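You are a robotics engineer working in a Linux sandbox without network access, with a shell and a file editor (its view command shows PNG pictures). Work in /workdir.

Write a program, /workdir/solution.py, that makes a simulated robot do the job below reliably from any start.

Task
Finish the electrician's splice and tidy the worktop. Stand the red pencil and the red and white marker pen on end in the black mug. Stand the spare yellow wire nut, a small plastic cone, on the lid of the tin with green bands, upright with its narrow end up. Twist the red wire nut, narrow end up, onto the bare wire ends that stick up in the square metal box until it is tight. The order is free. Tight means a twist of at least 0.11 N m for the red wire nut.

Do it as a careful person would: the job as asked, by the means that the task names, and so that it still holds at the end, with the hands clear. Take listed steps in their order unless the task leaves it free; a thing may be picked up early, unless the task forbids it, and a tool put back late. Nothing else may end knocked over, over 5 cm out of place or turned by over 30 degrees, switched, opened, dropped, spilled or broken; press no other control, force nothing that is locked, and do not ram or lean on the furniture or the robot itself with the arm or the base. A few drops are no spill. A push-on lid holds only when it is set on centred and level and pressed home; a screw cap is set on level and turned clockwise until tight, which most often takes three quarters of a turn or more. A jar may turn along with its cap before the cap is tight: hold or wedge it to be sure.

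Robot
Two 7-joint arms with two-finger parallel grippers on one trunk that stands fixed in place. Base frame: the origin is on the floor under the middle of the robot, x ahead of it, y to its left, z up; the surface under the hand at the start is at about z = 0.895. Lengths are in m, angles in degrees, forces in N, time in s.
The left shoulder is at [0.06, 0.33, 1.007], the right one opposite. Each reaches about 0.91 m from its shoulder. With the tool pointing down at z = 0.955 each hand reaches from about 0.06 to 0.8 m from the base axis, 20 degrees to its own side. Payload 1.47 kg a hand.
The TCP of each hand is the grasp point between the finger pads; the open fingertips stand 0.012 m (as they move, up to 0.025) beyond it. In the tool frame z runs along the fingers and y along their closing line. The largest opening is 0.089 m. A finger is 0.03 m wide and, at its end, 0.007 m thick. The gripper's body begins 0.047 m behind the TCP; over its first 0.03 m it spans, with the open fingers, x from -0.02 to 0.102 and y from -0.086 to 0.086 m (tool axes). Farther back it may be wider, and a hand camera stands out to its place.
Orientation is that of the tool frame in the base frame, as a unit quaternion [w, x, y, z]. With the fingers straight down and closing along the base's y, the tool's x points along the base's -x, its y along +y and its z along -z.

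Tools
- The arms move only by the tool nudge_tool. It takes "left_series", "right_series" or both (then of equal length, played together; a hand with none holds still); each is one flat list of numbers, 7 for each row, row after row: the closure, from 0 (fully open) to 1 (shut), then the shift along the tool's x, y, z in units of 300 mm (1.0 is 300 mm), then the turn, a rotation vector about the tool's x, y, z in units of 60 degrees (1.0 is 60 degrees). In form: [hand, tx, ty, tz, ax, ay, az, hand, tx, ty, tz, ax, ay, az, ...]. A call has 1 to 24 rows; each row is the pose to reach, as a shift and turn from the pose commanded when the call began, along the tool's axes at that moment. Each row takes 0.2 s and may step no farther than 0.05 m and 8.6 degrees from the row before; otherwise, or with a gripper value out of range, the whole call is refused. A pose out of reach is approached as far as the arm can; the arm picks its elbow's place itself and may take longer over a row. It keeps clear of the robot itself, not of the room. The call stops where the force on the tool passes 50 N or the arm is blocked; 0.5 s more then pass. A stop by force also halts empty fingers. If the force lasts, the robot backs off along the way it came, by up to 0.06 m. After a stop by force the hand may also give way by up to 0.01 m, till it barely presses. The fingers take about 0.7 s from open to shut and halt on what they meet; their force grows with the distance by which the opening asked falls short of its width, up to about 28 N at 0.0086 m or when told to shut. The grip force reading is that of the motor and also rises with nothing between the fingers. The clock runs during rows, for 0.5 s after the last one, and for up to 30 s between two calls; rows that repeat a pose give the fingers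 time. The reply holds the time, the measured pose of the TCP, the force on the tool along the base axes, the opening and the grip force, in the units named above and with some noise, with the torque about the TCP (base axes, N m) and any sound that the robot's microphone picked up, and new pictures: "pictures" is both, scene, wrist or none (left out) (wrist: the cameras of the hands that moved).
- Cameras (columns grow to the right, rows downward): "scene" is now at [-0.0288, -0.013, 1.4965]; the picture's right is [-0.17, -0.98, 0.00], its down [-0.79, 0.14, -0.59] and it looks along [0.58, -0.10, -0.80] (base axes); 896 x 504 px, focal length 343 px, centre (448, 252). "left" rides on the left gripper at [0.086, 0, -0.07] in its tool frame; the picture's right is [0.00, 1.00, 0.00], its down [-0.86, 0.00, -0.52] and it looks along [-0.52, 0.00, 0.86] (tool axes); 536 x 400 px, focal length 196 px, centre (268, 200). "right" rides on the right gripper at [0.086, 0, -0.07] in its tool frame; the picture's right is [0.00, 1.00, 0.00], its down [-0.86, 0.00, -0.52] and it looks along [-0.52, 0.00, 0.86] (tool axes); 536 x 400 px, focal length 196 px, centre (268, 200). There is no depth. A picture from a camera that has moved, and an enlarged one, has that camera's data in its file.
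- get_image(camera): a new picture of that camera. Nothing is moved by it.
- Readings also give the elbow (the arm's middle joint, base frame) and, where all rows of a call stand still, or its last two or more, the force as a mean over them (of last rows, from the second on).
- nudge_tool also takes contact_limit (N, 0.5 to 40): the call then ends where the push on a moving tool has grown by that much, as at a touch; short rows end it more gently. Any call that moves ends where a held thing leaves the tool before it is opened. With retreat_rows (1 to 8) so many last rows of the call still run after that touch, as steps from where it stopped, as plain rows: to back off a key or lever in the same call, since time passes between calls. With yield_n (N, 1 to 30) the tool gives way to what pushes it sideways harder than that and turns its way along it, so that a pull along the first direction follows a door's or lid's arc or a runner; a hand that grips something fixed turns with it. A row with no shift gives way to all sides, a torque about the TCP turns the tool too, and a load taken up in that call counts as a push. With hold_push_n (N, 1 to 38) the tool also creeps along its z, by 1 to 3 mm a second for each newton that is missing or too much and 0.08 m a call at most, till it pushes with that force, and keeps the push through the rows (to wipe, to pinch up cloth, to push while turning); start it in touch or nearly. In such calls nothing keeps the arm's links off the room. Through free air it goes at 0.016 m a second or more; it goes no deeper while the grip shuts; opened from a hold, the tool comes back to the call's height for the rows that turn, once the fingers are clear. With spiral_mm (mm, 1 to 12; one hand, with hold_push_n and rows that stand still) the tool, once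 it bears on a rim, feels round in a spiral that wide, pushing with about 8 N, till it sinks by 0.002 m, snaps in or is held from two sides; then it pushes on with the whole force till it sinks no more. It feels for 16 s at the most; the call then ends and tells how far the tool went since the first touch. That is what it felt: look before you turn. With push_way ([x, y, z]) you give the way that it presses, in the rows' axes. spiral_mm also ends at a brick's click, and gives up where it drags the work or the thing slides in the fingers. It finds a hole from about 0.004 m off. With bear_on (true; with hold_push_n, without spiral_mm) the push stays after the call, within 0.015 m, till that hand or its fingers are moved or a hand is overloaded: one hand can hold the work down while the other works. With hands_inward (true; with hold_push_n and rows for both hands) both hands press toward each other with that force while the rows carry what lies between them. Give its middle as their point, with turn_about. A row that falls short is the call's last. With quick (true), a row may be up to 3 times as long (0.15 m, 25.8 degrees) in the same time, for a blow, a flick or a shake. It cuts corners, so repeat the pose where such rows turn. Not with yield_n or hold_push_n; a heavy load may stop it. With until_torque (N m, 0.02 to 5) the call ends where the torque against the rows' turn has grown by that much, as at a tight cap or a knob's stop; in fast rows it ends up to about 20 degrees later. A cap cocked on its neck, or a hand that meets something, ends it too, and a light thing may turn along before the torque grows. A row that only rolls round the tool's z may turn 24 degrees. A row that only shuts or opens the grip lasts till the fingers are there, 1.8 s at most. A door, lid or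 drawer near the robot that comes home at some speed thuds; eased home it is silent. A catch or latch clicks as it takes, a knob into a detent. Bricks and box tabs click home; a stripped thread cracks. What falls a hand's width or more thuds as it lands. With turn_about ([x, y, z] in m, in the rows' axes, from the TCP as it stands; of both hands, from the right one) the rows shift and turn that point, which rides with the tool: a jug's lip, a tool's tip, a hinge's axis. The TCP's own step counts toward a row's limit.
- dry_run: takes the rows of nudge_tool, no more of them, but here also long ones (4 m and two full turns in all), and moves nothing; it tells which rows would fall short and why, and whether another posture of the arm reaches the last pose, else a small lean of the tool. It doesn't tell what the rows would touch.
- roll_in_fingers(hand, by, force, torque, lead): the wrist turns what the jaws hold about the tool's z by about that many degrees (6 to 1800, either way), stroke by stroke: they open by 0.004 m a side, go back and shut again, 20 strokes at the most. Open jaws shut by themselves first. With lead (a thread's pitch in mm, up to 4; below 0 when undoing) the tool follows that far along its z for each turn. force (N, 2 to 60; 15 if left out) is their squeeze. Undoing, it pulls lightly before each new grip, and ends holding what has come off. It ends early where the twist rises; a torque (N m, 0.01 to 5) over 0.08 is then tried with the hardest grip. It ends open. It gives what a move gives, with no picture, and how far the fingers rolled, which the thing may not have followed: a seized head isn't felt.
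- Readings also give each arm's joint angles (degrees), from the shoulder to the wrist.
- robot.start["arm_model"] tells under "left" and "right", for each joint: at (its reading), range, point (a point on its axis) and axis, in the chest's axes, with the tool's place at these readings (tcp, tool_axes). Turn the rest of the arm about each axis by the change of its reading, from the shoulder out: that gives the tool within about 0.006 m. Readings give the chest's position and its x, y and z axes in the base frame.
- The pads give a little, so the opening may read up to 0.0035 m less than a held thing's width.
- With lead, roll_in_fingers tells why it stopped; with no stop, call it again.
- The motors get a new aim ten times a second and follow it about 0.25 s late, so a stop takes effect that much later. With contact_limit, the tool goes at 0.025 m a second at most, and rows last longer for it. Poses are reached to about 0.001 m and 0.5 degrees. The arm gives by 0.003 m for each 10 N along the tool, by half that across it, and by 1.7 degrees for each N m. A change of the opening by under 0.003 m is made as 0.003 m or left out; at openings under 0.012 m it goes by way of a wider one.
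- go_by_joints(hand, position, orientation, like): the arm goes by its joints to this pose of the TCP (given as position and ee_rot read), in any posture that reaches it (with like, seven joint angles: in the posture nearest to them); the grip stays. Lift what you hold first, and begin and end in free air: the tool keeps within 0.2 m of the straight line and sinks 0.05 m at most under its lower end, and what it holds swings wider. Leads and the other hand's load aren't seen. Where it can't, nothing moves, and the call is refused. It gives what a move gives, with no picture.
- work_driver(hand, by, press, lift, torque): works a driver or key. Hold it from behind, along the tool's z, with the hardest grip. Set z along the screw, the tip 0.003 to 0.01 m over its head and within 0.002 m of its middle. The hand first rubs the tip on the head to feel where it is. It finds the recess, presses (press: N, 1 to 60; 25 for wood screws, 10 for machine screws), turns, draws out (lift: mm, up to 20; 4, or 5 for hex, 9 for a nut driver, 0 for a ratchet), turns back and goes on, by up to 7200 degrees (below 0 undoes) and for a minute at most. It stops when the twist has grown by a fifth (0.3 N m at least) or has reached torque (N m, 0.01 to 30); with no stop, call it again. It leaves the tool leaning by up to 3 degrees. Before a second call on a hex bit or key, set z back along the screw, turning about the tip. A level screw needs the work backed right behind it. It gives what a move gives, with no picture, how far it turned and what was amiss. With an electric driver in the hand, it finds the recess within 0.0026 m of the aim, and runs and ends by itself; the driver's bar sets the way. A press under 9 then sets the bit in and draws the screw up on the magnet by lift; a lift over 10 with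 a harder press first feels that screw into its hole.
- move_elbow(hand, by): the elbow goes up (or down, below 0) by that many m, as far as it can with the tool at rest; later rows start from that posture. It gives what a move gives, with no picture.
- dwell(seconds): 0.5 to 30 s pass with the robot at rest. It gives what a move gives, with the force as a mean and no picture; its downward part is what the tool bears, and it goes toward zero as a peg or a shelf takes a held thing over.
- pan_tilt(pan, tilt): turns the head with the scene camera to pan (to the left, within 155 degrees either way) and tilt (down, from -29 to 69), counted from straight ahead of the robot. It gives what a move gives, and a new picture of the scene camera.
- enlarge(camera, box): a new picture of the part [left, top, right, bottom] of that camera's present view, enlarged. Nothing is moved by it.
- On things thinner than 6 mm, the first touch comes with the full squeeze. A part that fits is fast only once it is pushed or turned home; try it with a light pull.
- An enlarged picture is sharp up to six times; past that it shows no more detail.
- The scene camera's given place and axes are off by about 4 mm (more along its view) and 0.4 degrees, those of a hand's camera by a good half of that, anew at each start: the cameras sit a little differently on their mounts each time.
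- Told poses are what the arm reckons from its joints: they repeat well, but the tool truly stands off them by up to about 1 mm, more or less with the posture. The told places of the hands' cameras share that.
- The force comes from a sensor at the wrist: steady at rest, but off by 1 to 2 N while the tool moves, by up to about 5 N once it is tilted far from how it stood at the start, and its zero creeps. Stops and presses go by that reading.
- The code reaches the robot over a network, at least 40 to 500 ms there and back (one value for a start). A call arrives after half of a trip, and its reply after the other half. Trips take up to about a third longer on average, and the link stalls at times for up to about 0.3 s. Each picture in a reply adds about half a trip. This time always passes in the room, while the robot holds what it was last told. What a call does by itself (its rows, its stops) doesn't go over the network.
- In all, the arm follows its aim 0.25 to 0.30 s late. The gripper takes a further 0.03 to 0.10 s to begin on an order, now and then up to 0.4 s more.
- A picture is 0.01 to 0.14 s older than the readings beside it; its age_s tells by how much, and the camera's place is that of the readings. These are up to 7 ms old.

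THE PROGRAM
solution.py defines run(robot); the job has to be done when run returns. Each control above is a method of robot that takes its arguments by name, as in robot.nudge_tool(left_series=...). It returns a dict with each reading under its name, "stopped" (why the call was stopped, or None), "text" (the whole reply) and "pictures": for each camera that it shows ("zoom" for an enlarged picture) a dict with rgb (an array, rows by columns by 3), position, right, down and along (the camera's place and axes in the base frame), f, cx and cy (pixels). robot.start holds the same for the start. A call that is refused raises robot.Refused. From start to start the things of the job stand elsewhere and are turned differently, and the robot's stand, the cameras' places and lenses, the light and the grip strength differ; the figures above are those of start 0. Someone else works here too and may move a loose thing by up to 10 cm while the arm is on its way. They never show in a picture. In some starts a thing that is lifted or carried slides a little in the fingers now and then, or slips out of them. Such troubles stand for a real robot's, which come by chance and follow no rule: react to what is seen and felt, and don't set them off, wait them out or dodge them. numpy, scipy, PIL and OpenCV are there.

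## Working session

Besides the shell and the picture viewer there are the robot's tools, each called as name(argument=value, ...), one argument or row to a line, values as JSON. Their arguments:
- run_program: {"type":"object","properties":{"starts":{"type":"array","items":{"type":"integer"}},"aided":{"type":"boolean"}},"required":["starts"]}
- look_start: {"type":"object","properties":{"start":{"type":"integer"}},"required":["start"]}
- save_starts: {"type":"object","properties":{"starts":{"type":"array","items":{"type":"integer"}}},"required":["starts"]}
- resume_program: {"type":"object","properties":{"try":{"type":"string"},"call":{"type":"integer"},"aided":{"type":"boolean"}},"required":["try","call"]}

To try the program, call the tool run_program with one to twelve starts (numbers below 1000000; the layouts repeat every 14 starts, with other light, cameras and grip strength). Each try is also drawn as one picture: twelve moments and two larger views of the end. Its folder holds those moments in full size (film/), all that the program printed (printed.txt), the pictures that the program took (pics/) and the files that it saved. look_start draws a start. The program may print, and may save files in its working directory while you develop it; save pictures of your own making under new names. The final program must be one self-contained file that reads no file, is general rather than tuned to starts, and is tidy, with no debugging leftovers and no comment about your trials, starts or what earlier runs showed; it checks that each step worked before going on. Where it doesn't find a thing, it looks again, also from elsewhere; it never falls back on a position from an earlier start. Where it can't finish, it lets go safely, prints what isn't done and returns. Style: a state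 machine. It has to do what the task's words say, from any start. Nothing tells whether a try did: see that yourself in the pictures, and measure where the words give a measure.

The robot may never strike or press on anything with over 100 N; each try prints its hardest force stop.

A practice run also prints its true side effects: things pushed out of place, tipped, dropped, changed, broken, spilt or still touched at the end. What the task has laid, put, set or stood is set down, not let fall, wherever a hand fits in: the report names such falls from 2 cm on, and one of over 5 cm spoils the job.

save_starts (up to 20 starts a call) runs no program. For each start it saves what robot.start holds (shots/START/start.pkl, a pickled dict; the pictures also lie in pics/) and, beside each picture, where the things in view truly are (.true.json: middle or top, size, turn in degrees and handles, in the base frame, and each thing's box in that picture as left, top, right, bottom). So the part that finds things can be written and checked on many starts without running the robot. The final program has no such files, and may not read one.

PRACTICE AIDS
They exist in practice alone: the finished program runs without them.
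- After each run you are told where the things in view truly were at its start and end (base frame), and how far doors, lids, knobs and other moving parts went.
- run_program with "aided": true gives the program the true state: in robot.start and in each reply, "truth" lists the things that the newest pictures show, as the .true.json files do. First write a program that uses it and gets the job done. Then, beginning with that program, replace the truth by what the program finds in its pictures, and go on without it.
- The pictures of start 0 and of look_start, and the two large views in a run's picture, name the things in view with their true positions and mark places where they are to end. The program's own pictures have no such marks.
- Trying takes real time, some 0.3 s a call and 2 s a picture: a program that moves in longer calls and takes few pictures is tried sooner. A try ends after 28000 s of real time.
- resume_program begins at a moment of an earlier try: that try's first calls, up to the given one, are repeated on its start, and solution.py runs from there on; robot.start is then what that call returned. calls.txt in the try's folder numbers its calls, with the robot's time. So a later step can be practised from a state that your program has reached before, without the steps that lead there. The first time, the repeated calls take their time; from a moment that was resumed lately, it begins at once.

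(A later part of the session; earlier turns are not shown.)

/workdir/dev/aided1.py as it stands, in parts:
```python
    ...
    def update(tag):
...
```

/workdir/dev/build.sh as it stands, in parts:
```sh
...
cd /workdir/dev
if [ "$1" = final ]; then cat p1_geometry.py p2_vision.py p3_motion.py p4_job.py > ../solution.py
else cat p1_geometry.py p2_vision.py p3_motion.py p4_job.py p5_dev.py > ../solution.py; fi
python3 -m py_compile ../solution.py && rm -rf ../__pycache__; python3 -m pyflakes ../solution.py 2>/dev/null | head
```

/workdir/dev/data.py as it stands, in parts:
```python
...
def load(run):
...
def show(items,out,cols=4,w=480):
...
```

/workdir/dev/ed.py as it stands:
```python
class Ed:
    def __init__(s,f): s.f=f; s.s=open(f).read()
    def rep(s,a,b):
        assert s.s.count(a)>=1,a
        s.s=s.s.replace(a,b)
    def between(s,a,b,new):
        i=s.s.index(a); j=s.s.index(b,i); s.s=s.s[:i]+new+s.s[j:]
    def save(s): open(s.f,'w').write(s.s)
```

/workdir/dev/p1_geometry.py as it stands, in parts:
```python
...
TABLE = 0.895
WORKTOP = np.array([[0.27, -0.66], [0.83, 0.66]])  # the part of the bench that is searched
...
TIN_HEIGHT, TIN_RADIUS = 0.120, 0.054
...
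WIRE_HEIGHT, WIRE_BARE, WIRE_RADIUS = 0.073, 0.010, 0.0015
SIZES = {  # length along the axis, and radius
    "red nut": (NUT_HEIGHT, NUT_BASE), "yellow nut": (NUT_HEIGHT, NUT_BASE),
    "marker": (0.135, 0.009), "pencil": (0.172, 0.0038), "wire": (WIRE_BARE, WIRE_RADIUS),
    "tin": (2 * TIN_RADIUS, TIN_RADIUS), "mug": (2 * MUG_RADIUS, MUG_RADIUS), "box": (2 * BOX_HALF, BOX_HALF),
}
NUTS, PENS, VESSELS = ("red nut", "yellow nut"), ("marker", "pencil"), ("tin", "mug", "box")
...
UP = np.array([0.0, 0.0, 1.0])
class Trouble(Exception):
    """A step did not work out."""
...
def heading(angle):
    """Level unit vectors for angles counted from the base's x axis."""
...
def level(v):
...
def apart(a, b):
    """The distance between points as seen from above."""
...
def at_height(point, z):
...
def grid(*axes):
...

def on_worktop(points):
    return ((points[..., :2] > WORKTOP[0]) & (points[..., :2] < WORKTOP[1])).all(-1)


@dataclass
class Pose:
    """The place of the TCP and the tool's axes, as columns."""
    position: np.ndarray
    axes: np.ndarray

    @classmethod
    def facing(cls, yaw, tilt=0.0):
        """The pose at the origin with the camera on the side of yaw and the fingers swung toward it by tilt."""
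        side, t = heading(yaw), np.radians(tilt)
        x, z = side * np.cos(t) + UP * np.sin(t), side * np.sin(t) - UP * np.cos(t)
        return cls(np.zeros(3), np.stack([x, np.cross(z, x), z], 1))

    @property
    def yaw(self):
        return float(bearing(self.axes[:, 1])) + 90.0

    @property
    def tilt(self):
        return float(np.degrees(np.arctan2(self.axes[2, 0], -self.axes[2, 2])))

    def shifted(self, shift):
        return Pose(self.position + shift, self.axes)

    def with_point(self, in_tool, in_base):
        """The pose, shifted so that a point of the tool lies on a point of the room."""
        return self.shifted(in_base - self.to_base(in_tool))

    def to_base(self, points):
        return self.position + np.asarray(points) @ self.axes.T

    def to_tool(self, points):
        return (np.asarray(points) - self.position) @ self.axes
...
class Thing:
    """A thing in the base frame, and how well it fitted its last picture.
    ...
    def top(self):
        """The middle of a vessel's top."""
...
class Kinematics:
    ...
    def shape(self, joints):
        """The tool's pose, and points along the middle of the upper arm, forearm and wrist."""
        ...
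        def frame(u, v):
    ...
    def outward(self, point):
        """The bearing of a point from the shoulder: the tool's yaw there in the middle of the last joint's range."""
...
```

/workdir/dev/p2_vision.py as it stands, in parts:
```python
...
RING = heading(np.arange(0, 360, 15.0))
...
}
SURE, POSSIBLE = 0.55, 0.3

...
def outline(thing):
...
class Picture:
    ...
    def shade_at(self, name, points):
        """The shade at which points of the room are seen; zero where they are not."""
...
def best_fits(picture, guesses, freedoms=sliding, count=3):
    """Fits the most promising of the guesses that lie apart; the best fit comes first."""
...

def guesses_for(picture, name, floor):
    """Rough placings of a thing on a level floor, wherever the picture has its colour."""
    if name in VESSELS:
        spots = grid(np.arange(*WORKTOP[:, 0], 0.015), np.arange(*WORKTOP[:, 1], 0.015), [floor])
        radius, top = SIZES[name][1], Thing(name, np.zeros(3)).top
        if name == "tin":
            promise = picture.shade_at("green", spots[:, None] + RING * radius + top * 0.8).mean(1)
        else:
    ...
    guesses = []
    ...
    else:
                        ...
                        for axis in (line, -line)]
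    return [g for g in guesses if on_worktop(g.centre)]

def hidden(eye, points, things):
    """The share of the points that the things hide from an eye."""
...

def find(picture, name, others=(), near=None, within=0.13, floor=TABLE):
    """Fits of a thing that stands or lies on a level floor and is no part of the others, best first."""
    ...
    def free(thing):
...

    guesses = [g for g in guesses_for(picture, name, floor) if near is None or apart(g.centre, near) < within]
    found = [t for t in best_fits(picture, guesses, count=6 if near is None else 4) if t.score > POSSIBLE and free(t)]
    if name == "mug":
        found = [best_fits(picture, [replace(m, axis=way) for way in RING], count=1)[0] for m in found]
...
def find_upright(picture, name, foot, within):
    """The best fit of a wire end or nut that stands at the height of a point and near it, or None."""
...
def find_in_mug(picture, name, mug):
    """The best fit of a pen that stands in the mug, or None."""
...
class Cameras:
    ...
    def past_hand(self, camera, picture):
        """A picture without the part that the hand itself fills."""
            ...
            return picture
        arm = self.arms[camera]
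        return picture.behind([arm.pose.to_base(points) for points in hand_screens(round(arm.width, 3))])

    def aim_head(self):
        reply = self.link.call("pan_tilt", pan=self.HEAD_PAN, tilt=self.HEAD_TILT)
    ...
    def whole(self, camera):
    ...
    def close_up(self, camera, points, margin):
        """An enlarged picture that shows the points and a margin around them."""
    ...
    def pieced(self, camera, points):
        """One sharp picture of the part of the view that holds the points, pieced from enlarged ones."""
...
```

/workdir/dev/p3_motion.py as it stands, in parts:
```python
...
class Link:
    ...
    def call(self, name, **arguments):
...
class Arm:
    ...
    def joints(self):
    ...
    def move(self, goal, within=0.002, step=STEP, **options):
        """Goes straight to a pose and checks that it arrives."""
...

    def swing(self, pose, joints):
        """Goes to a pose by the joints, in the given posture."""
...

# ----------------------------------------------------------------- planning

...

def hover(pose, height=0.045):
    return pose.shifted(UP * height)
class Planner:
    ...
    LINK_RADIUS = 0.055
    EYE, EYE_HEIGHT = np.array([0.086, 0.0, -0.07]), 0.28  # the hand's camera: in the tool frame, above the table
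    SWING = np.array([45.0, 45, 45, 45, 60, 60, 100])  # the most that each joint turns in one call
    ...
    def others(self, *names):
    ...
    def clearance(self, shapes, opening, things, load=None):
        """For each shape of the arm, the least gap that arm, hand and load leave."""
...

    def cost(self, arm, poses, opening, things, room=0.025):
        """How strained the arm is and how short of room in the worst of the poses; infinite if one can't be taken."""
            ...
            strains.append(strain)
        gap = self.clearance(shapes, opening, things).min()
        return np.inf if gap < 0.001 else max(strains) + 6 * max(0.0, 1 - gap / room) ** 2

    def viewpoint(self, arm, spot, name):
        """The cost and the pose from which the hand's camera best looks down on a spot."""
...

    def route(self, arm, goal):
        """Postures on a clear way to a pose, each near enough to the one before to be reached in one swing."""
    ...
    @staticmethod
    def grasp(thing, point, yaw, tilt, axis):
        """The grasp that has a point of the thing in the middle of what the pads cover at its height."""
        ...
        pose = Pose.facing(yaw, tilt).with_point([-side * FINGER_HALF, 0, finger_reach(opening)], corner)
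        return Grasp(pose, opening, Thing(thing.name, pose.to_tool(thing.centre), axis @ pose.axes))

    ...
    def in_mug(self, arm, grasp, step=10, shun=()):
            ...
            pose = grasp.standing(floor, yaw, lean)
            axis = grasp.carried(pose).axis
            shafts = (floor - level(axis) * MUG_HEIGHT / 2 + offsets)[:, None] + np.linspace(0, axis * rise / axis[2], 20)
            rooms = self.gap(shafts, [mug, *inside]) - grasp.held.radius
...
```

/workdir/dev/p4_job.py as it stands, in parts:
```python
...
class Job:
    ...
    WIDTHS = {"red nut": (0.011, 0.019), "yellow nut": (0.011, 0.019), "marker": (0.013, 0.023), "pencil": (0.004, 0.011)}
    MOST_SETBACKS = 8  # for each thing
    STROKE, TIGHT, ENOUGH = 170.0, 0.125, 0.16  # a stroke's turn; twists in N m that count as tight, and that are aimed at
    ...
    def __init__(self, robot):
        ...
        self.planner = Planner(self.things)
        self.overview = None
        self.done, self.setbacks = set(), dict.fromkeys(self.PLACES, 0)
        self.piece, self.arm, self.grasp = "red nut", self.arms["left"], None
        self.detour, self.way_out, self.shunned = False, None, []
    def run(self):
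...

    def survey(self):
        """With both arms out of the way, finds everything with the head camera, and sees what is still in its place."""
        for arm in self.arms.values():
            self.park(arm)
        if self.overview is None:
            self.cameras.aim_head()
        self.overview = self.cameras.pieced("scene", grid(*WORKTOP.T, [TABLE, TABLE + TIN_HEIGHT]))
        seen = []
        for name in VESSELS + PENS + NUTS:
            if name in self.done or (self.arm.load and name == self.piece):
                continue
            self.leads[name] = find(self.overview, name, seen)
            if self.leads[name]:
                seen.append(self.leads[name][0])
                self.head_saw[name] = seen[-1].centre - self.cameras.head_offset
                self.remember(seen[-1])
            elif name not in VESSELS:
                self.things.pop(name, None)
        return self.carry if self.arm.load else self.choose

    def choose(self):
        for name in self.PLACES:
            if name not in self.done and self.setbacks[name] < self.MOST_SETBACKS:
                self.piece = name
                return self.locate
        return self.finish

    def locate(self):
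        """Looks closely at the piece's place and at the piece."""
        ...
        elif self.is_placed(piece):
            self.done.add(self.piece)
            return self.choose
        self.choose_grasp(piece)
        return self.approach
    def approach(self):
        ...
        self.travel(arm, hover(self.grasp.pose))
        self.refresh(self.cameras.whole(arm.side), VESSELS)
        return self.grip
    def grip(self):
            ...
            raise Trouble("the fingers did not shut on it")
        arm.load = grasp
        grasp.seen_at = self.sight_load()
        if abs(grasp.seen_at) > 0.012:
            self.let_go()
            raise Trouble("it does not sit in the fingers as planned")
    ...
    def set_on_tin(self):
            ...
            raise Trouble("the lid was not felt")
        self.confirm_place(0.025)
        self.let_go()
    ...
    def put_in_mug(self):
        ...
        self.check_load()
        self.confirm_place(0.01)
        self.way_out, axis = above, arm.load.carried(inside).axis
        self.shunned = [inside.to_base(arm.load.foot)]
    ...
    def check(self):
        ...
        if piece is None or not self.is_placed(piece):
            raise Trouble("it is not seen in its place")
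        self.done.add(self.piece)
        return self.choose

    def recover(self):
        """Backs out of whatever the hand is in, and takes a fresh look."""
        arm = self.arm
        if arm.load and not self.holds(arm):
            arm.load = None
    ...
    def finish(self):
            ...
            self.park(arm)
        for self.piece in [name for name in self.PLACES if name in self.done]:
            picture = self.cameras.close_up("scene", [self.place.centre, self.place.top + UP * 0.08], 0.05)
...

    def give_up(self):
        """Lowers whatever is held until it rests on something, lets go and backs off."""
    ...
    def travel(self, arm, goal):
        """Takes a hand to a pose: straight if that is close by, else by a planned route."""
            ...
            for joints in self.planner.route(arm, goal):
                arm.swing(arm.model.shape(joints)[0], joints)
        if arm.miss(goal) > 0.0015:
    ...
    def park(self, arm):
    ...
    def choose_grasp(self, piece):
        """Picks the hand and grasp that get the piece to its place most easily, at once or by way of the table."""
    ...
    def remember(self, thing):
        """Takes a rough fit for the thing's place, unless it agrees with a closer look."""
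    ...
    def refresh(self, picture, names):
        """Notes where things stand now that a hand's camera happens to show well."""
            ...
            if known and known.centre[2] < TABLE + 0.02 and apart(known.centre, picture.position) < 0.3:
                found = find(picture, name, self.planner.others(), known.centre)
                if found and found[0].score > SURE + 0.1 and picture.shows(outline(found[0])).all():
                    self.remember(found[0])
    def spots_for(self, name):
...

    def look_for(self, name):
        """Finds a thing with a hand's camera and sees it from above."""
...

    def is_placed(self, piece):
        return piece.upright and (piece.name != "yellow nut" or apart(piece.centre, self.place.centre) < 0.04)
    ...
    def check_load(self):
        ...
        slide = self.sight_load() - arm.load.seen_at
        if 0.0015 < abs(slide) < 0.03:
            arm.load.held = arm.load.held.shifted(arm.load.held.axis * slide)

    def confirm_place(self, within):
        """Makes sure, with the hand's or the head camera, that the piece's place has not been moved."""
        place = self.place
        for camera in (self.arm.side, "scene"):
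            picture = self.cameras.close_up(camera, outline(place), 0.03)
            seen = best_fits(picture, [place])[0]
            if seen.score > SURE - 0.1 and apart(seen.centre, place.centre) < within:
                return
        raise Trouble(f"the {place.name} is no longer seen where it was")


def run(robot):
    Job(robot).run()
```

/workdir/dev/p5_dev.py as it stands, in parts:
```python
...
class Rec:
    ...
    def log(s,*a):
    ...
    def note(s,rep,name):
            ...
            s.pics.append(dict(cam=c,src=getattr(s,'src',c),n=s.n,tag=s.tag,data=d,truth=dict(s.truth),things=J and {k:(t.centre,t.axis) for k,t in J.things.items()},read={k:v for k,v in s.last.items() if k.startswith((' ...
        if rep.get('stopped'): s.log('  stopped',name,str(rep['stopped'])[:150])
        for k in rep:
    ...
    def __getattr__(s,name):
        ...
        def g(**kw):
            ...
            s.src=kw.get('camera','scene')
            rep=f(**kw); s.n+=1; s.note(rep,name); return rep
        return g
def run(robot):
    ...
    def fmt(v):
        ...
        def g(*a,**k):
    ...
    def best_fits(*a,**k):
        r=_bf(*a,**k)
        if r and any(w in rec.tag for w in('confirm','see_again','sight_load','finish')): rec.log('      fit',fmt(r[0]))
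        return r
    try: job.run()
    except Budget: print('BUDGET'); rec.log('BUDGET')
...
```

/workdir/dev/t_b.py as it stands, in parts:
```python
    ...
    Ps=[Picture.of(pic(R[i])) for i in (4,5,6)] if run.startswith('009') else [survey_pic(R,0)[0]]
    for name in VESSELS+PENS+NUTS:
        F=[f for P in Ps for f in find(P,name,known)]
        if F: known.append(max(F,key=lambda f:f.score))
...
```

```bash
cd /workdir/dev; python3 - <<'EOF'
from ed import Ed
e=Ed('p2_vision.py')
e.rep('''def guesses_for(picture, name, floor):
    """Rough placings of a thing on a level floor, wherever the picture has its colour."""''','''def front_edge(picture):
    """How far ahead of the robot the bench's top begins."""
    xs = np.arange(WORKTOP[0, 0], 0.55, 0.005)
    marked = picture.shade_at("marked", grid(xs, np.linspace(-0.3, 0.3, 61), [TABLE])).reshape(len(xs), -1)
    return float(xs[np.argmax(np.cumsum(marked.mean(1) - 0.6))])


def guesses_for(picture, name, area, floor):
    """Rough placings of a thing on a level floor, wherever in an area the picture has its colour."""''')
e.rep('''        radius, top = SIZES[name][1], Thing(name, np.zeros(3)).top
''','''        radius, top = SIZES[name][1], Thing(name, np.zeros(3)).top
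        spots = spots[area.holds(spots, radius / 2)]
''')
e.rep('return [g for g in guesses if on_worktop(g.centre)]','return [g for g in guesses if area.holds(g.centre)]')
e.rep('def find(picture, name, others=(), near=None, within=0.13, floor=TABLE):','def find(picture, name, area, others=(), floor=TABLE):')
e.rep('''    guesses = [g for g in guesses_for(picture, name, floor) if near is None or apart(g.centre, near) < within]
    found = [t for t in best_fits(picture, guesses, count=6 if near is None else 4) if t.score > POSSIBLE and free(t)]
''','''    found = best_fits(picture, guesses_for(picture, name, area, floor), count=6 if area.within > 0.05 else 3)
    found = [t for t in found if t.score > POSSIBLE and area.holds(t.centre) and free(t)]
''')
e.save()
e=Ed('p1_geometry.py')
e.rep('''def on_worktop(points):
    return ((points[..., :2] > WORKTOP[0]) & (points[..., :2] < WORKTOP[1])).all(-1)
''','''@dataclass
class Area:
    """The part of the worktop that lies behind its front edge and within some distance of a point."""
    front: float = WORKTOP[0, 0]
    middle: np.ndarray = field(default_factory=UP.copy)
    within: float = np.inf

    def around(self, middle, within):
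        return Area(self.front, middle, within)

    def holds(self, points, inset=-0.01):
        x, y = points[..., 0], points[..., 1]
        return ((x > self.front + inset) & (x < WORKTOP[1, 0]) & (y > WORKTOP[0, 1]) & (y < WORKTOP[1, 1])
                & (apart(points, self.middle) < self.within))
''')
e.save()

e=Ed('p3_motion.py')
e.between('    def swing(self, pose, joints):','# ----------------------------------------------------------------- planning','''    def swing(self, joints):
        """Goes to a posture by the joints, or where the robot declines that, straight to its pose."""
        pose = self.model.shape(joints)[0]
        quaternion = np.roll(Rotation.from_matrix(pose.axes).as_quat(), 1)
        try:
            stopped = self.link.call("go_by_joints", hand=self.side, position=pose.position.tolist(),
                                     orientation=quaternion.tolist(), like=joints.tolist())["stopped"]
        except Trouble:
            stopped = self.move(pose, 0.01)
        if stopped:
            raise Trouble(f"the {self.side} arm was stopped: {stopped}")


''')
e.between('@dataclass\nclass Grasp:','def hover(','''@dataclass
class Grasp:
    """Where the hand shuts on a thing; the thing, and the way along it that is to point up, are in the tool frame."""
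    pose: Pose
    opening: float
    held: Thing
    up: np.ndarray
    cost: float = 0.0
    seen_at: float = 0.0  # how far along its axis the hand's camera, with its own error, puts the thing from there

    @property
    def name(self):
        return self.held.name

    @property
    def foot(self):
        return self.held.centre - self.up * self.held.length / 2

    def carried(self, pose):
        return Thing(self.name, pose.to_base(self.held.centre), pose.axes @ self.held.axis)

    @property
    def was_upright(self):
        return self.carried(self.pose).upright

    def standing(self, foot, yaw, lean=0.0):
        """The tool pose that stands the thing on a point, leaning away from the hand."""
        tilt = np.degrees(np.arctan2(self.up[0], -self.up[2]))
        return Pose.facing(yaw, tilt - np.sign(tilt) * lean).with_point(self.foot, foot)


''')
e.rep('''    EYE, EYE_HEIGHT = np.array([0.086, 0.0, -0.07]), 0.28  # the hand's camera: in the tool frame, above the table''',
'''    EYE = np.array([0.086, 0.0, -0.07])  # the hand's camera in the tool frame''')
e.rep('def cost(self, arm, poses, opening, things, room=0.025):','def cost(self, arm, poses, opening, things, room=0.025, load=None):')
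e.rep('gap = self.clearance(shapes, opening, things).min()','gap = self.clearance(shapes, opening, things, load).min()')
e.between('    def viewpoint(','    def route(','''    def viewpoint(self, arm, spot, name, slant):
        """The cost and the pose from which the hand's camera best looks at a spot, slanting by about so much."""
        blockers, options = [t for t in self.others(name) if t.name in VESSELS], []
        for twist, more, height in itertools.product((0, 45, -45, 90, -90, 135, -135), (0, -10, 12, 25), (0.28, 0.36)):
            yaw = arm.model.outward(spot) + twist
            eye = at_height(spot, TABLE) + height * (UP - heading(yaw) * np.tan(np.radians(slant + more)))
            pose = Pose.facing(yaw, 15 + slant + more).with_point(self.EYE, eye)
            cost = self.cost(arm, [pose], arm.width, self.others(), 0.04, arm.load)
            if np.isfinite(cost):
                cost += 10 * hidden(eye, at_height(spot, TABLE + 0.01) + RING[::3] * 0.015, blockers)
                options.append((cost + (more / 12) ** 2 + abs(twist) / 200 + 20 * (height - 0.28), pose))
        return min(options, key=lambda option: option[0], default=(np.inf, None))

''')
e.rep('def grasp(thing, point, yaw, tilt, axis):','def grasp(thing, point, yaw, tilt, up):')
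e.rep('Thing(thing.name, pose.to_tool(thing.centre), axis @ pose.axes))','Thing(thing.name, pose.to_tool(thing.centre), thing.axis @ pose.axes), up @ pose.axes)')
e.rep("axis = grasp.carried(pose).axis\n","axis = pose.axes @ grasp.up\n")
e.save()

e=Ed('p4_job.py')
e.rep('''    MOST_SETBACKS = 8''','''    SLANTS = {"tin": (35, 48)}  # of the first and second look at a thing, where it is not 0 and 30
    MOST_SETBACKS = 8''')
e.rep('''        self.overview = None
        self.done, self.setbacks = set(), dict.fromkeys(self.PLACES, 0)
''','''        self.overview, self.bench = None, None
        self.sent, self.done, self.sure = set(), set(), set()  # pieces that may be, were seen, and are last seen in place
        self.setbacks = dict.fromkeys(self.PLACES, 0)
''')
e.between('    def survey(self):','    def choose(self):','''    def survey(self):
        """With both arms out of the way, finds everything with the head camera; a vessel that it misses, with a hand's."""
        for arm in self.arms.values():
            self.park(arm)
        if self.overview is None:
            self.cameras.aim_head()
        self.overview = self.cameras.pieced("scene", grid(*WORKTOP.T, [TABLE, TABLE + TIN_HEIGHT]))
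        self.bench = self.bench or Area(front_edge(self.overview))
        seen = []
        for name in VESSELS + PENS + NUTS:
            if name in self.done or (self.arm.load and name == self.piece):
                continue
            self.leads[name] = leads = find(self.overview, name, self.bench, seen)
            if leads and leads[0].score > SURE:
                seen.append(leads[0])
                self.head_saw[name] = leads[0].centre - self.cameras.head_offset
                self.remember(leads[0])
                if leads[0].score > CERTAIN:
                    self.sent.discard(name)
            elif name not in VESSELS:
                self.things.pop(name, None)
        for name in VESSELS:
            if name not in self.things:
                with contextlib.suppress(Trouble):
                    self.look_for(name)
        return self.carry if self.arm.load else self.choose

''')
e.rep('''            self.done.add(self.piece)
            return self.choose
        self.choose_grasp(piece)''','''            return self.tick_off
        self.choose_grasp(piece)''')
e.rep('''        self.refresh(self.cameras.whole(arm.side), VESSELS)''','''        self.refresh(self.cameras.past_hand(arm.side, self.cameras.whole(arm.side)), VESSELS)''')
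e.rep('''        arm.load = grasp
        grasp.seen_at''','''        arm.load = grasp
        self.sent.add(self.piece)
        self.sure.clear()
        grasp.seen_at''')
e.rep('self.confirm_place(0.025)','self.confirm_place(0.025)')
e.rep('''        arm = self.arm
        cost, above, inside =''','''        arm = self.arm
        if "mug" not in self.seen_closely:
            self.look_at_place()
        cost, above, inside =''')
e.rep('self.confirm_place(0.01)','self.confirm_place(0.015)')
e.rep('above, arm.load.carried(inside).axis','above, inside.axes @ arm.load.up')
e.rep('''            raise Trouble("it is not seen in its place")
        self.done.add(self.piece)
        return self.choose
''','''            raise Trouble("it is not seen in its place")
        return self.tick_off

    def tick_off(self):
        self.done.add(self.piece)
        self.sure.add(self.piece)
        return self.choose
''')
e.between('        for self.piece in [name for name in self.PLACES if name in self.done]:','    def give_up','''        for self.piece in [name for name in self.PLACES if name in self.done - self.sure]:
            self.done.discard(self.piece)
            picture = self.cameras.close_up("scene", [self.place.centre, self.place.top + UP * 0.08], 0.05)
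            places = find(picture, self.place.name, self.bench.around(self.place.centre, 0.03))
            piece = self.piece_in(picture, self.piece, places[0]) if places else None
            return self.tick_off if piece and self.is_placed(piece) else self.check
        return self.report

''')
e.rep('arm.swing(arm.model.shape(joints)[0], joints)','arm.swing(joints)')
e.rep('find(picture, name, self.planner.others(), known.centre)','find(picture, name, self.bench.around(known.centre, 0.13), self.planner.others())')
e.rep('found[0].score > SURE + 0.1 and','found[0].score > SURE + 0.05 and')
e.between('    def look_for(self, name):','    def is_placed','''    def look_for(self, name, slant=None):
        """Finds a thing with a hand's camera and sees it from close by."""
        slants = self.SLANTS.get(name, (0, 30))
        spots = self.spots_for(name)
        for spot, slant in [(spots[0], slants[again]), (spots[0], slants[not again])] + [(s, slants[0]) for s in spots[1:]]:
            for _ in range(3):
                thing = self.look_down(name, spot, slant)
                if thing is None or apart(thing.centre, spot) < 0.035:
                    break
                spot = thing.centre
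            if thing:
                if name in self.head_saw and apart(thing.centre, self.head_saw[name]) < 0.018:
                    self.cameras.head_errors[name] = level(thing.centre - self.head_saw[name])
                self.things[name] = thing
                self.seen_closely.add(name)
                return thing
        self.setbacks[self.piece] += 2
        raise Trouble(f"the {name} is nowhere to be seen")

    def look_down(self, name, spot, slant):
        """Looks down on a spot and its surroundings; the thing, if it is surely there."""
        arms = [self.arm] if self.arm.load else self.arms.values()
        options = [(*self.planner.viewpoint(arm, spot, name, slant), arm) for arm in arms]
        _, pose, arm = min(options, key=lambda option: option[0] + 1.5 * (option[2] is not self.arm))
        if pose is None:
            return None
        self.travel(arm, pose)
        picture = self.cameras.past_hand(arm.side, self.cameras.whole(arm.side))
        self.refresh(picture, [other for other in VESSELS + PENS + NUTS if other != name])
        for enlarged in (False, True):
            if enlarged:
                picture = self.close_view(arm.side, at_height(spot, TABLE), 0.13)
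            leads = find(picture, name, self.bench.around(spot, 0.25), self.planner.others())
            for lead in sorted(leads, key=lambda t: apart(t.centre, spot) - t.score)[:3]:
                close = self.close_view(arm.side, outline(lead), 0.025)
                found = find(close, name, self.bench.around(lead.centre, 0.03), self.planner.others())
                if found and found[0].score > SURE:
                    return found[0]
        return None

    def close_view(self, camera, points, margin):
        return self.cameras.past_hand(camera, self.cameras.close_up(camera, points, margin))

    def look_at_place(self):
        """Finds the piece's place and notes what is in or on it; the piece, if it is there."""
        name = self.PLACES[self.piece]
        expected = {n for n in self.sent if self.PLACES[n] == name and not (self.arm.load and n == self.piece)}
        seen = {}
        for again in (False, True):
            place = self.look_for(name, again)
            if expected:
                picture = self.close_view(self.arm.side, [place.centre, place.top], 0.075)
                seen.update({n: t for n in expected - set(seen) if (t := self.piece_in(picture, n, place))})
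            if expected == set(seen):
                break
        self.things.update(seen)
        return seen.get(self.piece)

    def piece_in(self, picture, name, place):
        """The fit of a piece in or on its place, or None."""
        if name in PENS:
            return find_in_mug(picture, name, place)
        if name == "red nut":
            return find_upright(picture, name, place.top - UP * WIRE_BARE, 0.012)
        return next(iter(find(picture, name, self.bench.around(place.centre, TIN_RADIUS), floor=place.top[2])), None)

''')
e.rep('def look_for(self, name, slant=None):','def look_for(self, name, again=False):')
e.rep('if 0.0015 < abs(slide) < 0.03:','if 0.004 < abs(slide) < 0.04:')
e.between('    def confirm_place(','def run(robot)','''    def confirm_place(self, within):
        """Makes sure that neither the hand's nor the head camera shows the piece's place to have been moved."""
        place = self.place
        for camera in (self.arm.side, "scene"):
            picture = self.close_view(camera, [place.centre, place.top], place.radius + 0.11)
            found = find(picture, place.name, self.bench.around(place.centre, 0.13), self.planner.others())
            if found and found[0].score > SURE:
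                if apart(found[0].centre, place.centre) < within:
                    return
                self.remember(found[0])
                raise Trouble(f"the {place.name} has been moved")


''')
e.save()
e=Ed('p2_vision.py'); e.rep('SURE, POSSIBLE = 0.55, 0.3','POSSIBLE, SURE, CERTAIN = 0.3, 0.55, 0.72  # scores of a fit'); e.save()
e=Ed('p5_dev.py'); e.rep("if r and any(w in rec.tag for w in('confirm','see_again','sight_load','finish')): rec.log('      fit',fmt(r[0]))","if r and (any(w in rec.tag for w in('see_again','sight_load')) or r[0].name in PENS and r[0].centre[2]>TABLE+0.03): rec.log('      fit',fmt(r[0]))")
e.rep("    try: job.run()","""    global find
    _f=find
    def find(*a,**k):
        r=_f(*a,**k)
        if any(w in rec.tag for w in('confirm','finish')): rec.log('      find',rec.src,fmt(r[:2]))
        return r
    try: job.run()""")
e.rep("rep=f(**kw); s.n+=1;","""try: rep=f(**kw)
            except s.Refused as ex: s.log('  REFUSED',name,ex,np.round(kw.get('like',0)),np.round(kw.get('position',0),3)); raise
            s.n+=1;""")
e.rep("str(rep['stopped'])[:150]","str(rep['stopped'])[:85]")
e.save()
EOF
./build.sh; sed -i 's/find(P,name,known)/find(P,name,Area(FR),known)/; s/find(P,name,\[true_thing(n,e\[.truth.\]\[n\]) for n in VESSELS\],T.centre,0.3)/find(P,name,Area(FR,T.centre,.25),[true_thing(n,e["truth"][n]) for n in VESSELS])/; s/^    for name in VESSELS+PENS+NUTS:/    FR=front_edge(Ps[len(Ps)\/\/2]); print(FR,end=" ")\n&/' t_b.py; python3 t_b.py 009_start{3,12} 010_start{0,1,2,3} | grep -A4 "box"
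```

```text
0.27 0.27 0.3350000000000001 0.3850000000000001 0.3800000000000001 0.3850000000000001 hand box
  run     3  12
  score  58  49
  bad    28  29
  err     1   0
--
head box
  run     3  12   0   1   2   3
  score  72  80  79  78  71  57
  bad    37  43  37  35  41  38
  err     6   4   5   2  14   4
--
zoom box
  run     3  12
  score  75  87
  bad     0   0
  err     1   0
```

run_program(
  starts=[0,1,2,3,5,6],
  aided=true,
)

```text
start 0: the program ran to its end; ended at 429 s after 324 calls; force stops 0; side effects: none; picture: runs/011_start0/film.png
truly, at the start (base frame, m): pencil middle [0.384, -0.253, 0.899], turned -108.0 degrees; mug2 top [0.496, 0.421, 0.902], turned 103.0 degrees; marker pen middle [0.456, 0.223, 0.904], turned 70.0 degrees; yellow wire nut middle [0.51, -0.395, 0.908], turned -92.0 degrees; enamel tin middle [0.63, -0.475, 0.955], turned -28.0 degrees; junction box middle [0.593, 0.02, 0.925], turned -161.0 degrees; red wire nut middle [0.47, 0.05, 0.908], turned 180.0 degrees
truly, at the end (base frame, m): pencil middle [0.525, 0.41, 0.986], turned -178.0 degrees; mug2 top [0.496, 0.421, 0.902], turned 103.0 degrees; marker pen middle [0.479, 0.412, 0.969], turned 22.0 degrees; yellow wire nut middle [0.628, -0.475, 1.028], turned -51.0 degrees; enamel tin middle [0.63, -0.475, 0.955], turned -28.0 degrees; junction box middle [0.594, 0.021, 0.925], turned -157.0 degrees; spare mug middle [0.492, 0.438, 0.942], turned 103.0 degrees
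truly, parts that move: flat battery release tab slides from 0 (shut) to 2 (open) mm: -0 at the start, -0 to -0 on the way, -0 at the end; peninsula end upper drawer slides from 0 (shut) to 434 (open) mm: 0 at the start, 0 to 0 on the way, 0 at the end; driver battery release tab slides from 0 (shut) to 2 (open) mm: -0 at the start, -0 to -0 on the way, -0 at the end; impact driver direction slider slides from 0 (shut) to 8 (open) mm: 0 at the start, 0 to 0 on the way, 0 at the end; impact driver trigger slides from 0 (shut) to 8 (open) mm: -0 at the start, -0 to -0 on the way, -0 at the end; cordless drill direction slider slides from 0 (shut) to 8 (open) mm: 0 at the start, 0 to 0 on the way, 0 at the end; drill battery release tab slides from 0 (shut) to 2 (open) mm: -0 at the start, -0 to -0 on the way, -0 at the end; cordless drill trigger slides from 0 (shut) to 8 (open) mm: -0 at the start, -0 to -0 on the way, -0 at the end
yellow nut: the right arm was stopped: stopped (right hand): the held thing left the tool; the commanded pose is now the measured one
The job is done.

start 1: the program ran to its end; ended at 338 s after 257 calls; force stops 0; side effects: none; picture: runs/011_start1/film.png
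truly, at the start (base frame, m): pencil middle [0.487, -0.233, 0.899], turned -147.0 degrees; mug2 top [0.605, 0.328, 0.902], turned 8.0 degrees; marker pen middle [0.519, 0.354, 0.904], turned 79.0 degrees; yellow wire nut middle [0.603, -0.109, 0.908], turned -98.0 degrees; enamel tin middle [0.566, -0.014, 0.955], turned 96.0 degrees; junction box middle [0.622, 0.168, 0.925], turned 178.0 degrees; red wire nut middle [0.52, 0.1, 0.908], turned -180.0 degrees; long driver bit middle [0.685, -0.1, 0.898], turned -92.0 degrees; spare mug middle [0.623, 0.331, 0.942], turned 8.0 degrees
truly, at the end (base frame, m): pencil middle [0.59, 0.317, 0.973], turned 25.0 degrees; mug2 top [0.605, 0.328, 0.902], turned 8.0 degrees; marker pen middle [0.602, 0.345, 0.968], turned 96.0 degrees; yellow wire nut middle [0.567, -0.015, 1.028], turned -113.0 degrees; enamel tin middle [0.566, -0.014, 0.955], turned 96.0 degrees; junction box middle [0.62, 0.169, 0.925], turned 178.0 degrees
truly, parts that move: flat battery release tab slides from 0 (shut) to 2 (open) mm: -0 at the start, -0 to -0 on the way, -0 at the end; peninsula end upper drawer slides from 0 (shut) to 434 (open) mm: 0 at the start, 0 to 0 on the way, 0 at the end; second hinge screw slides from 0 (shut) to 13 (open) mm: 0 at the start, 0 to 0 on the way, 0 at the end; first hinge screw slides from 0 (shut) to 13 (open) mm: 0 at the start, 0 to 0 on the way, 0 at the end; driver battery release tab slides from 0 (shut) to 2 (open) mm: -0 at the start, -0 to -0 on the way, -0 at the end; third hinge screw slides from 0 (shut) to 13 (open) mm: 13 at the start, 13 to 13 on the way, 13 at the end; impact driver direction slider slides from 0 (shut) to 8 (open) mm: 0 at the start, 0 to 0 on the way, 0 at the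 end; peninsula end second drawer slides from 0 (shut) to 434 (open) mm: 0 at the start, 0 to 0 on the way, 0 at the end
The job is done.

start 2: the program ran to its end; ended at 343 s after 233 calls; force stops 0; side effects: none; picture: runs/011_start2/film.png
truly, at the start (base frame, m): pencil middle [0.594, -0.062, 0.899], turned -138.0 degrees; mug2 top [0.468, 0.412, 0.902], turned 59.0 degrees; marker pen middle [0.601, 0.141, 0.904], turned 101.0 degrees; yellow wire nut middle [0.498, -0.304, 0.908], turned 28.0 degrees; enamel tin middle [0.606, -0.327, 0.955], turned -3.0 degrees; junction box middle [0.622, 0.356, 0.925], turned -88.0 degrees; red wire nut middle [0.52, 0.1, 0.908], turned 180.0 degrees; spare mug middle [0.477, 0.427, 0.942], turned 59.0 degrees; long driver bit middle [0.685, -0.1, 0.898], turned -92.0 degrees; brass knob middle [0.7, -0.28, 0.91], turned 180.0 degrees
truly, at the end (base frame, m): pencil middle [0.458, 0.396, 0.974], turned -138.0 degrees; mug2 top [0.468, 0.412, 0.902], turned 59.0 degrees; marker pen middle [0.453, 0.418, 0.967], turned 163.0 degrees; yellow wire nut middle [0.608, -0.327, 1.028], turned -48.0 degrees; enamel tin middle [0.606, -0.327, 0.955], turned -3.0 degrees; junction box middle [0.625, 0.356, 0.925], turned -85.0 degrees; spare mug middle [0.477, 0.427, 0.942], turned 59.0 degrees
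truly, parts that move: flat battery release tab slides from 0 (shut) to 2 (open) mm: -0 at the start, -0 to -0 on the way, -0 at the end; peninsula end upper drawer slides from 0 (shut) to 434 (open) mm: 0 at the start, 0 to 0 on the way, 0 at the end; charged battery release tab slides from 0 (shut) to 2 (open) mm: -0 at the start, -0 to -0 on the way, -0 at the end; impact driver direction slider slides from 0 (shut) to 8 (open) mm: 0 at the start, 0 to 0 on the way, 0 at the end; third hinge screw slides from 0 (shut) to 13 (open) mm: 13 at the start, 13 to 13 on the way, 13 at the end; fourth hinge screw slides from 0 (shut) to 13 (open) mm: 13 at the start, 13 to 13 on the way, 13 at the end; impact driver trigger slides from 0 (shut) to 8 (open) mm: -0 at the start, -0 to -0 on the way, -0 at the end; driver battery release tab slides from 0 (shut) to 2 (open) mm: -0 at the start, -0 to -0 on the way, -0 at the end
The job is done.

start 3: the program ran to its end; ended at 617 s after 516 calls; force stops 0; side effects: none; picture: runs/011_start3/film.png
truly, at the start (base frame, m): pencil middle [0.58, 0.026, 0.899], turned -33.0 degrees; mug2 top [0.589, 0.312, 0.902], turned -89.0 degrees; marker pen middle [0.553, 0.413, 0.904], turned 153.0 degrees; yellow wire nut middle [0.504, -0.108, 0.908], turned 58.0 degrees; enamel tin middle [0.566, -0.298, 0.955], turned 99.0 degrees; junction box middle [0.65, 0.14, 0.925], turned 180.0 degrees; red wire nut middle [0.52, 0.1, 0.908], turned 180.0 degrees; spare mug middle [0.589, 0.294, 0.942], turned -89.0 degrees
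truly, at the end (base frame, m): pencil middle [0.606, 0.302, 0.973], turned 130.0 degrees; mug2 top [0.589, 0.312, 0.902], turned -89.0 degrees; marker pen middle [0.588, 0.295, 0.968], turned -101.0 degrees; yellow wire nut middle [0.565, -0.3, 1.028], turned 13.0 degrees; enamel tin middle [0.566, -0.298, 0.955], turned 99.0 degrees; junction box middle [0.651, 0.14, 0.925], turned -178.0 degrees
truly, parts that move: flat battery release tab slides from 0 (shut) to 2 (open) mm: -0 at the start, -0 to -0 on the way, -0 at the end; peninsula end upper drawer slides from 0 (shut) to 434 (open) mm: 0 at the start, 0 to 0 on the way, 0 at the end; impact driver direction slider slides from 0 (shut) to 8 (open) mm: 0 at the start, 0 to 0 on the way, 0 at the end; fourth hinge screw slides from 0 (shut) to 13 (open) mm: 13 at the start, 13 to 13 on the way, 13 at the end; driver battery release tab slides from 0 (shut) to 2 (open) mm: -0 at the start, -0 to -0 on the way, -0 at the end; peninsula middle first door turns from 0 (shut) to 100 (open) degrees: 0 at the start, 0 to 0 on the way, 0 at the end; cordless drill direction slider slides from 0 (shut) to 8 (open) mm: 0 at the start, 0 to 0 on the way, 0 at the end; third hinge screw slides from 0 (shut) to 13 (open) mm: 13 at the start, 13 to 13 on the way, 13 at the end
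pencil: the left arm was stopped: stopped (left hand): the held thing left the tool; the commanded pose is now the measured one
pencil: it does not sit in the fingers as planned
pencil: the mug is nowhere to be seen
pencil: the mug is nowhere to be seen
Not done: the pencil does not stand in the mug.

start 5: the program ran to its end; ended at 715 s after 461 calls; force stops 0; side effects: none; picture: runs/011_start5/film.png
truly, at the start (base frame, m): pencil middle [0.459, 0.044, 0.899], turned -93.0 degrees; mug2 top [0.713, 0.334, 0.902], turned -149.0 degrees; marker pen middle [0.61, 0.477, 0.904], turned 41.0 degrees; yellow wire nut middle [0.594, -0.07, 0.908], turned -179.0 degrees; enamel tin middle [0.619, -0.34, 0.955], turned 60.0 degrees; junction box middle [0.516, 0.253, 0.925], turned 177.0 degrees; red wire nut middle [0.57, 0.15, 0.908], turned 180.0 degrees
truly, at the end (base frame, m): pencil middle [0.73, 0.346, 0.973], turned -117.0 degrees; mug2 top [0.713, 0.334, 0.902], turned -149.0 degrees; marker pen middle [0.715, 0.351, 0.967], turned -105.0 degrees; yellow wire nut middle [0.62, -0.344, 1.028], turned 161.0 degrees; enamel tin middle [0.619, -0.34, 0.955], turned 60.0 degrees; junction box middle [0.519, 0.253, 0.925], turned 175.0 degrees; red wire nut middle [0.519, 0.253, 0.97], turned 136.0 degrees
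truly, parts that move: peninsula end upper drawer slides from 0 (shut) to 434 (open) mm: 0 at the start, 0 to 0 on the way, 0 at the end; flat battery release tab slides from 0 (shut) to 2 (open) mm: -0 at the start, -0 to -0 on the way, -0 at the end; driver battery release tab slides from 0 (shut) to 2 (open) mm: -0 at the start, -0 to -0 on the way, -0 at the end; cordless drill direction slider slides from 0 (shut) to 8 (open) mm: 0 at the start, 0 to 0 on the way, 0 at the end; fourth hinge screw slides from 0 (shut) to 13 (open) mm: 13 at the start, 13 to 13 on the way, 13 at the end; impact driver direction slider slides from 0 (shut) to 8 (open) mm: 0 at the start, 0 to 0 on the way, 0 at the end; peninsula fastener upper drawer slides from 0 (shut) to 434 (open) mm: 0 at the start, 0 to 0 on the way, 0 at the end; drill battery release tab slides from 0 (shut) to 2 (open) mm: -0 at the start, -0 to -0 on the way, -0 at the end
yellow nut: the tin is nowhere to be seen
yellow nut: the tin is nowhere to be seen
The job is done.

start 6: the program ran to its end; ended at 625 s after 419 calls; force stops 0; side effects: none; picture: runs/011_start6/film.png
truly, at the start (base frame, m): pencil middle [0.603, -0.181, 0.899], turned -1.0 degrees; mug2 top [0.459, 0.295, 0.902], turned -16.0 degrees; marker pen middle [0.643, 0.073, 0.904], turned -151.0 degrees; yellow wire nut middle [0.658, -0.287, 0.908], turned 122.0 degrees; enamel tin middle [0.525, -0.305, 0.955], turned 105.0 degrees; junction box middle [0.65, 0.19, 0.925], turned 180.0 degrees; spare mug middle [0.476, 0.29, 0.942], turned -16.0 degrees; red wire nut middle [0.52, 0.15, 0.908], turned 180.0 degrees; long driver bit middle [0.685, -0.05, 0.898], turned -92.0 degrees; brass knob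 middle [0.7, -0.23, 0.91], turned 180.0 degrees
truly, at the end (base frame, m): pencil middle [0.504, -0.008, 0.899], turned 20.0 degrees; marker pen middle [0.449, 0.309, 0.968], turned 129.0 degrees; yellow wire nut middle [0.524, -0.308, 1.028], turned 136.0 degrees; enamel tin middle [0.525, -0.305, 0.955], turned 105.0 degrees; junction box middle [0.652, 0.19, 0.925], turned 178.0 degrees; spare mug middle [0.476, 0.29, 0.942], turned -16.0 degrees
truly, parts that move: driver battery release tab slides from 0 (shut) to 2 (open) mm: -0 at the start, -0 to -0 on the way, -0 at the end; drill battery release tab slides from 0 (shut) to 2 (open) mm: -0 at the start, -0 to -0 on the way, -0 at the end; cordless drill direction slider slides from 0 (shut) to 8 (open) mm: 0 at the start, 0 to 0 on the way, 0 at the end; impact driver direction slider slides from 0 (shut) to 8 (open) mm: 0 at the start, 0 to 0 on the way, 0 at the end; cordless drill trigger slides from 0 (shut) to 8 (open) mm: -0 at the start, -0 to -0 on the way, -0 at the end; peninsula end upper drawer slides from 0 (shut) to 434 (open) mm: 0 at the start, 0 to 0 on the way, 0 at the end; flat battery release tab slides from 0 (shut) to 2 (open) mm: -0 at the start, -0 to -0 on the way, -0 at the end; fourth hinge screw slides from 0 (shut) to 13 (open) mm: 13 at the start, 13 to 13 on the way, 13 at the end
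marker: the marker is no longer where it was
pencil: the mug's floor was not felt
pencil: the mug's floor was not felt
pencil: the mug's floor was not felt
pencil: the mug's floor was not felt
pencil: the mug's floor was not felt
pencil: the mug's floor was not felt
pencil: the mug's floor was not felt
pencil: the mug's floor was not felt
Not done: the pencil does not stand in the mug.
```

```bash
cd /workdir; cat > dev/lg.sh <<'EOF'
#!/bin/bash
# lg.sh run from to [exclude-regex]
awk -v a=$2 -v b=$3 '{n=substr($1,2)+0; if(n>=a&&n<=b) print}' /workdir/runs/$1/log.txt | grep -v "${4:-push <\|sight_load\|see_again\|changed by as much\|  things}" | sed 's/ t[0-9.]*\]/]/; s/  */ /g; s/the commanded pose.*//' | cut -c1-${W:-170}
EOF
chmod +x dev/lg.sh; for s in 0 3 5 6; do echo == $s; grep "TROUBLE\|REFUSED\|SOUND\|moved" runs/011_start$s/log.txt | cut -c1-130 | head -12; done; grep -n "held thing" runs/011_start0/log.txt | head -1; dev/lg.sh 011_start0 112 175
```

```text
== 0
[123 t172.2] TROUBLE the right arm was stopped: stopped (right hand): the held thing left the tool; the commanded pose is now the 
[313 t418.8]   TRUTH moved pencil [0.517, 0.409, 0.988] -> [0.525 0.41  0.986] -178.0 92 since 312
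== 3
[30 t41.3]   TRUTH moved pencil [0.58, 0.026, 0.899] -> [ 0.563 -0.002  0.899] -34.0 53 since 29
[31 t41.3]   TRUTH moved pencil [0.563, -0.002, 0.899] -> [ 0.553 -0.02   0.899] -38.0 53 since 30
[225 t306.6] TROUBLE the left arm was stopped: stopped (left hand): the held thing left the tool; the commanded pose is now the me
[255 t340.1] TROUBLE it does not sit in the fingers as planned
[299 t398.6]   TRUTH moved pencil [0.588, 0.325, 0.988] -> [0.606 0.302 0.973] 130.0 69 since 298
[396 t499.8] TROUBLE the mug is nowhere to be seen
[505 t607.8] TROUBLE the mug is nowhere to be seen
== 5
[205 t333.7] TROUBLE the tin is nowhere to be seen
[311 t477.1] TROUBLE the tin is nowhere to be seen
== 6
[183 t262.0]   TRUTH moved marker [0.643, 0.073, 0.904] -> [0.59  0.053 0.904] -152.0 0 since 182
[184 t262.0] TROUBLE the marker is no longer where it was
[185 t263.6]   TRUTH moved marker [0.587, 0.052, 0.904] -> [0.564 0.043 0.904] -152.0 0 since 184
[261 t375.5] TROUBLE the mug's floor was not felt
[283 t408.9] TROUBLE the mug's floor was not felt
[301 t437.6] TROUBLE the mug's floor was not felt
[320 t468.4] TROUBLE the mug's floor was not felt
[338 t497.4] TROUBLE the mug's floor was not felt
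[357 t528.7] TROUBLE the mug's floor was not felt
[375 t558.7] TROUBLE the mug's floor was not felt
[394 t588.4] TROUBLE the mug's floor was not felt
82:[123 t172.2]   stopped go_by_joints stopped (right hand): the held thing left the tool; the commanded pose is now the mea
[112] TRUTH in hand yellow nut [ 0.8 -0.3 -0.3] tilt 35 thought 55 w 0.0152
[113] TRUTH in hand yellow nut [ 0.8 -0.3 -0.3] tilt 35 thought 55 w 0.0152
[114] TRUTH in hand yellow nut [ 0.8 -0.3 -0.3] tilt 35 thought 55 w 0.0152
[114] look_down None
[120] TRUTH in hand yellow nut [ 1.3 -0.1 0.6] tilt 48 thought 42 w 0.0152
[121] TRUTH in hand yellow nut [ 1.3 -0.1 0.6] tilt 48 thought 42 w 0.0152
[121] look_down <tin [ 0.63 -0.476 0.895] ax [1. 0. 0.] s0.80 err [ 0. -1.]>
[123] stopped go_by_joints stopped (right hand): the held thing left the tool; 
[123] TROUBLE the right arm was stopped: stopped (right hand): the held thing left the tool; 
[123] STATE recover yellow nut right q [-14 18 8 73 -16 84 69]
[125] STATE survey yellow nut right q [-14 17 8 78 -16 80 70]
[133] STATE locate yellow nut right q [-44 -22 1 96 0 106 -63]
[137] look_down <tin [ 0.629 -0.476 0.895] ax [1. 0. 0.] s0.71 err [-1. -1.]>
[138] look_at_place <yellow nut [ 0.614 -0.462 1.021] ax [-0.75 0.65 -0.12] s0.77 err [-1.4 -0.7]>
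[138] grasp (right, <pose [ 0.61 -0.459 1.041] yaw -41 tilt 55>, 0.6580, True)
[138] STATE approach yellow nut right q [ 28 -10 -4 124 -54 70 105]
[142] fit <yellow nut [ 0.616 -0.463 1.021] ax [-0.75 0.65 -0.12] s0.80 err [ 0.7 -1.7]>
[144] STATE grip yellow nut right q [-20 -9 11 126 -63 27 81]
[146] feel True foot None <pose [ 0.612 -0.459 1.041] yaw -41 tilt 55>
[148] TRUTH in hand yellow nut [ 0.7 0.1 -2. ] tilt 90 thought -7 w 0.016
[148] fit <yellow nut [ 0.615 -0.462 1.021] ax [-0.75 0.65 -0.13] s0.64 err [-0.2 -0.8]>
[149] STATE carry yellow nut right q [-20 -9 11 126 -64 27 81]
[150] TRUTH in hand yellow nut [ 0.7 -0.1 -2.4] tilt 90 thought -7 w 0.016
[150] fit <yellow nut [ 0.615 -0.464 1.066] ax [-0.75 0.65 -0.12] s0.66 err [ 0.6 -1.7]>
[150] STATE set_down yellow nut right q [-20 -9 11 126 -64 27 81]
[155] feel True foot [ 0.4695 -0.0001 0.9022] <pose [0.463 0.012 0.924] yaw 120 tilt -22>
[157] STATE locate yellow nut right q [ 44 16 6 97 -23 76 -63]
[168] look_down None
[175] look_down <tin [ 0.63 -0.476 0.895] ax [1. 0. 0.] s0.80 err [ 0. -1.]>
```

```bash
cd /workdir/dev; cat > t_n.py <<'EOF'
from common import *
# t_n.py run:n,n,n ...   shows pictures by call number
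items=[]
for a in sys.argv[1:]:
    r,ns=a.split(':'); R=load(r); ns=[int(n) for n in ns.split(',')]
    for e in R:
        if e['n'] in ns:
            P=picture(e); im=(P.rgb*(0.6+0.4*P.masks[0][...,None])).astype(np.uint8)
            items.append((im,f"{r[4:]} {e['n']} {e['src']} {e['tag'][:30]}"))
show(items,'/workdir/v/v.png',cols=4,w=400)
EOF
./lg.sh 011_start5 95 135 | head -30; python3 t_n.py 011_start0:112,113,120,161,162,163,175 011_start5:103,104,105,106,107,108,109,110,111,112,113,114
```

```text
[98] fit <yellow nut [ 0.596 -0.07 0.908] ax [0. 0. 1.] s0.93 err [1.9 0.1]>
[100] STATE grip yellow nut right q [22 25 4 84 -2 72 -3]
[106] TRUTH in hand yellow nut [-2.6 -0.4 0.6] tilt 0 thought 89 w 0.0156
[106] fit <yellow nut [ 0.597 -0.07 0.907] ax [-0.01 -0.01 1. ] s0.79 err [2.6 0.8]>
[107] STATE carry yellow nut right q [22 25 4 84 -2 72 -3]
[108] TRUTH in hand yellow nut [-2.4 0.1 1. ] tilt 1 thought 90 w 0.0156
[108] fit <yellow nut [ 0.596 -0.07 0.951] ax [-0. 0. 1.] s0.84 err [2.1 1.2]>
[108] STATE set_on_tin yellow nut right q [22 25 4 84 -2 72 -3]
[113] TRUTH in hand yellow nut [-2.1 -0.3 -0.1] tilt 50 thought 40 w 0.0156
[114] TRUTH in hand yellow nut [-2.1 -0.3 -0.1] tilt 50 thought 40 w 0.0156
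[115] TRUTH in hand yellow nut [-2.1 -0.3 -0.1] tilt 50 thought 40 w 0.0156
[116] TRUTH in hand yellow nut [-2.1 -0.3 -0.1] tilt 50 thought 40 w 0.0156
[117] TRUTH in hand yellow nut [-2.1 -0.3 -0.1] tilt 50 thought 40 w 0.0156
[118] TRUTH in hand yellow nut [-2.1 -0.3 -0.1] tilt 50 thought 40 w 0.0156
[119] TRUTH in hand yellow nut [-2.1 -0.3 -0.1] tilt 50 thought 40 w 0.0156
[120] TRUTH in hand yellow nut [-2.1 -0.3 -0.1] tilt 50 thought 40 w 0.0156
[120] look_down None
[122] TRUTH in hand yellow nut [-1.2 -0. 1.1] tilt 63 thought 27 w 0.0156
[123] TRUTH in hand yellow nut [-1.2 -0. 1.1] tilt 63 thought 27 w 0.0156
[124] TRUTH in hand yellow nut [-1.2 -0. 1.1] tilt 63 thought 27 w 0.0156
[125] TRUTH in hand yellow nut [-1.2 -0. 1.1] tilt 63 thought 27 w 0.0156
[126] TRUTH in hand yellow nut [-1.2 -0. 1.1] tilt 63 thought 27 w 0.0156
[127] TRUTH in hand yellow nut [-1.2 -0. 1.1] tilt 63 thought 27 w 0.0156
[128] TRUTH in hand yellow nut [-1.2 -0. 1.1] tilt 63 thought 27 w 0.0156
[129] TRUTH in hand yellow nut [-1.2 -0. 1.1] tilt 63 thought 27 w 0.0156
[129] look_down None
```

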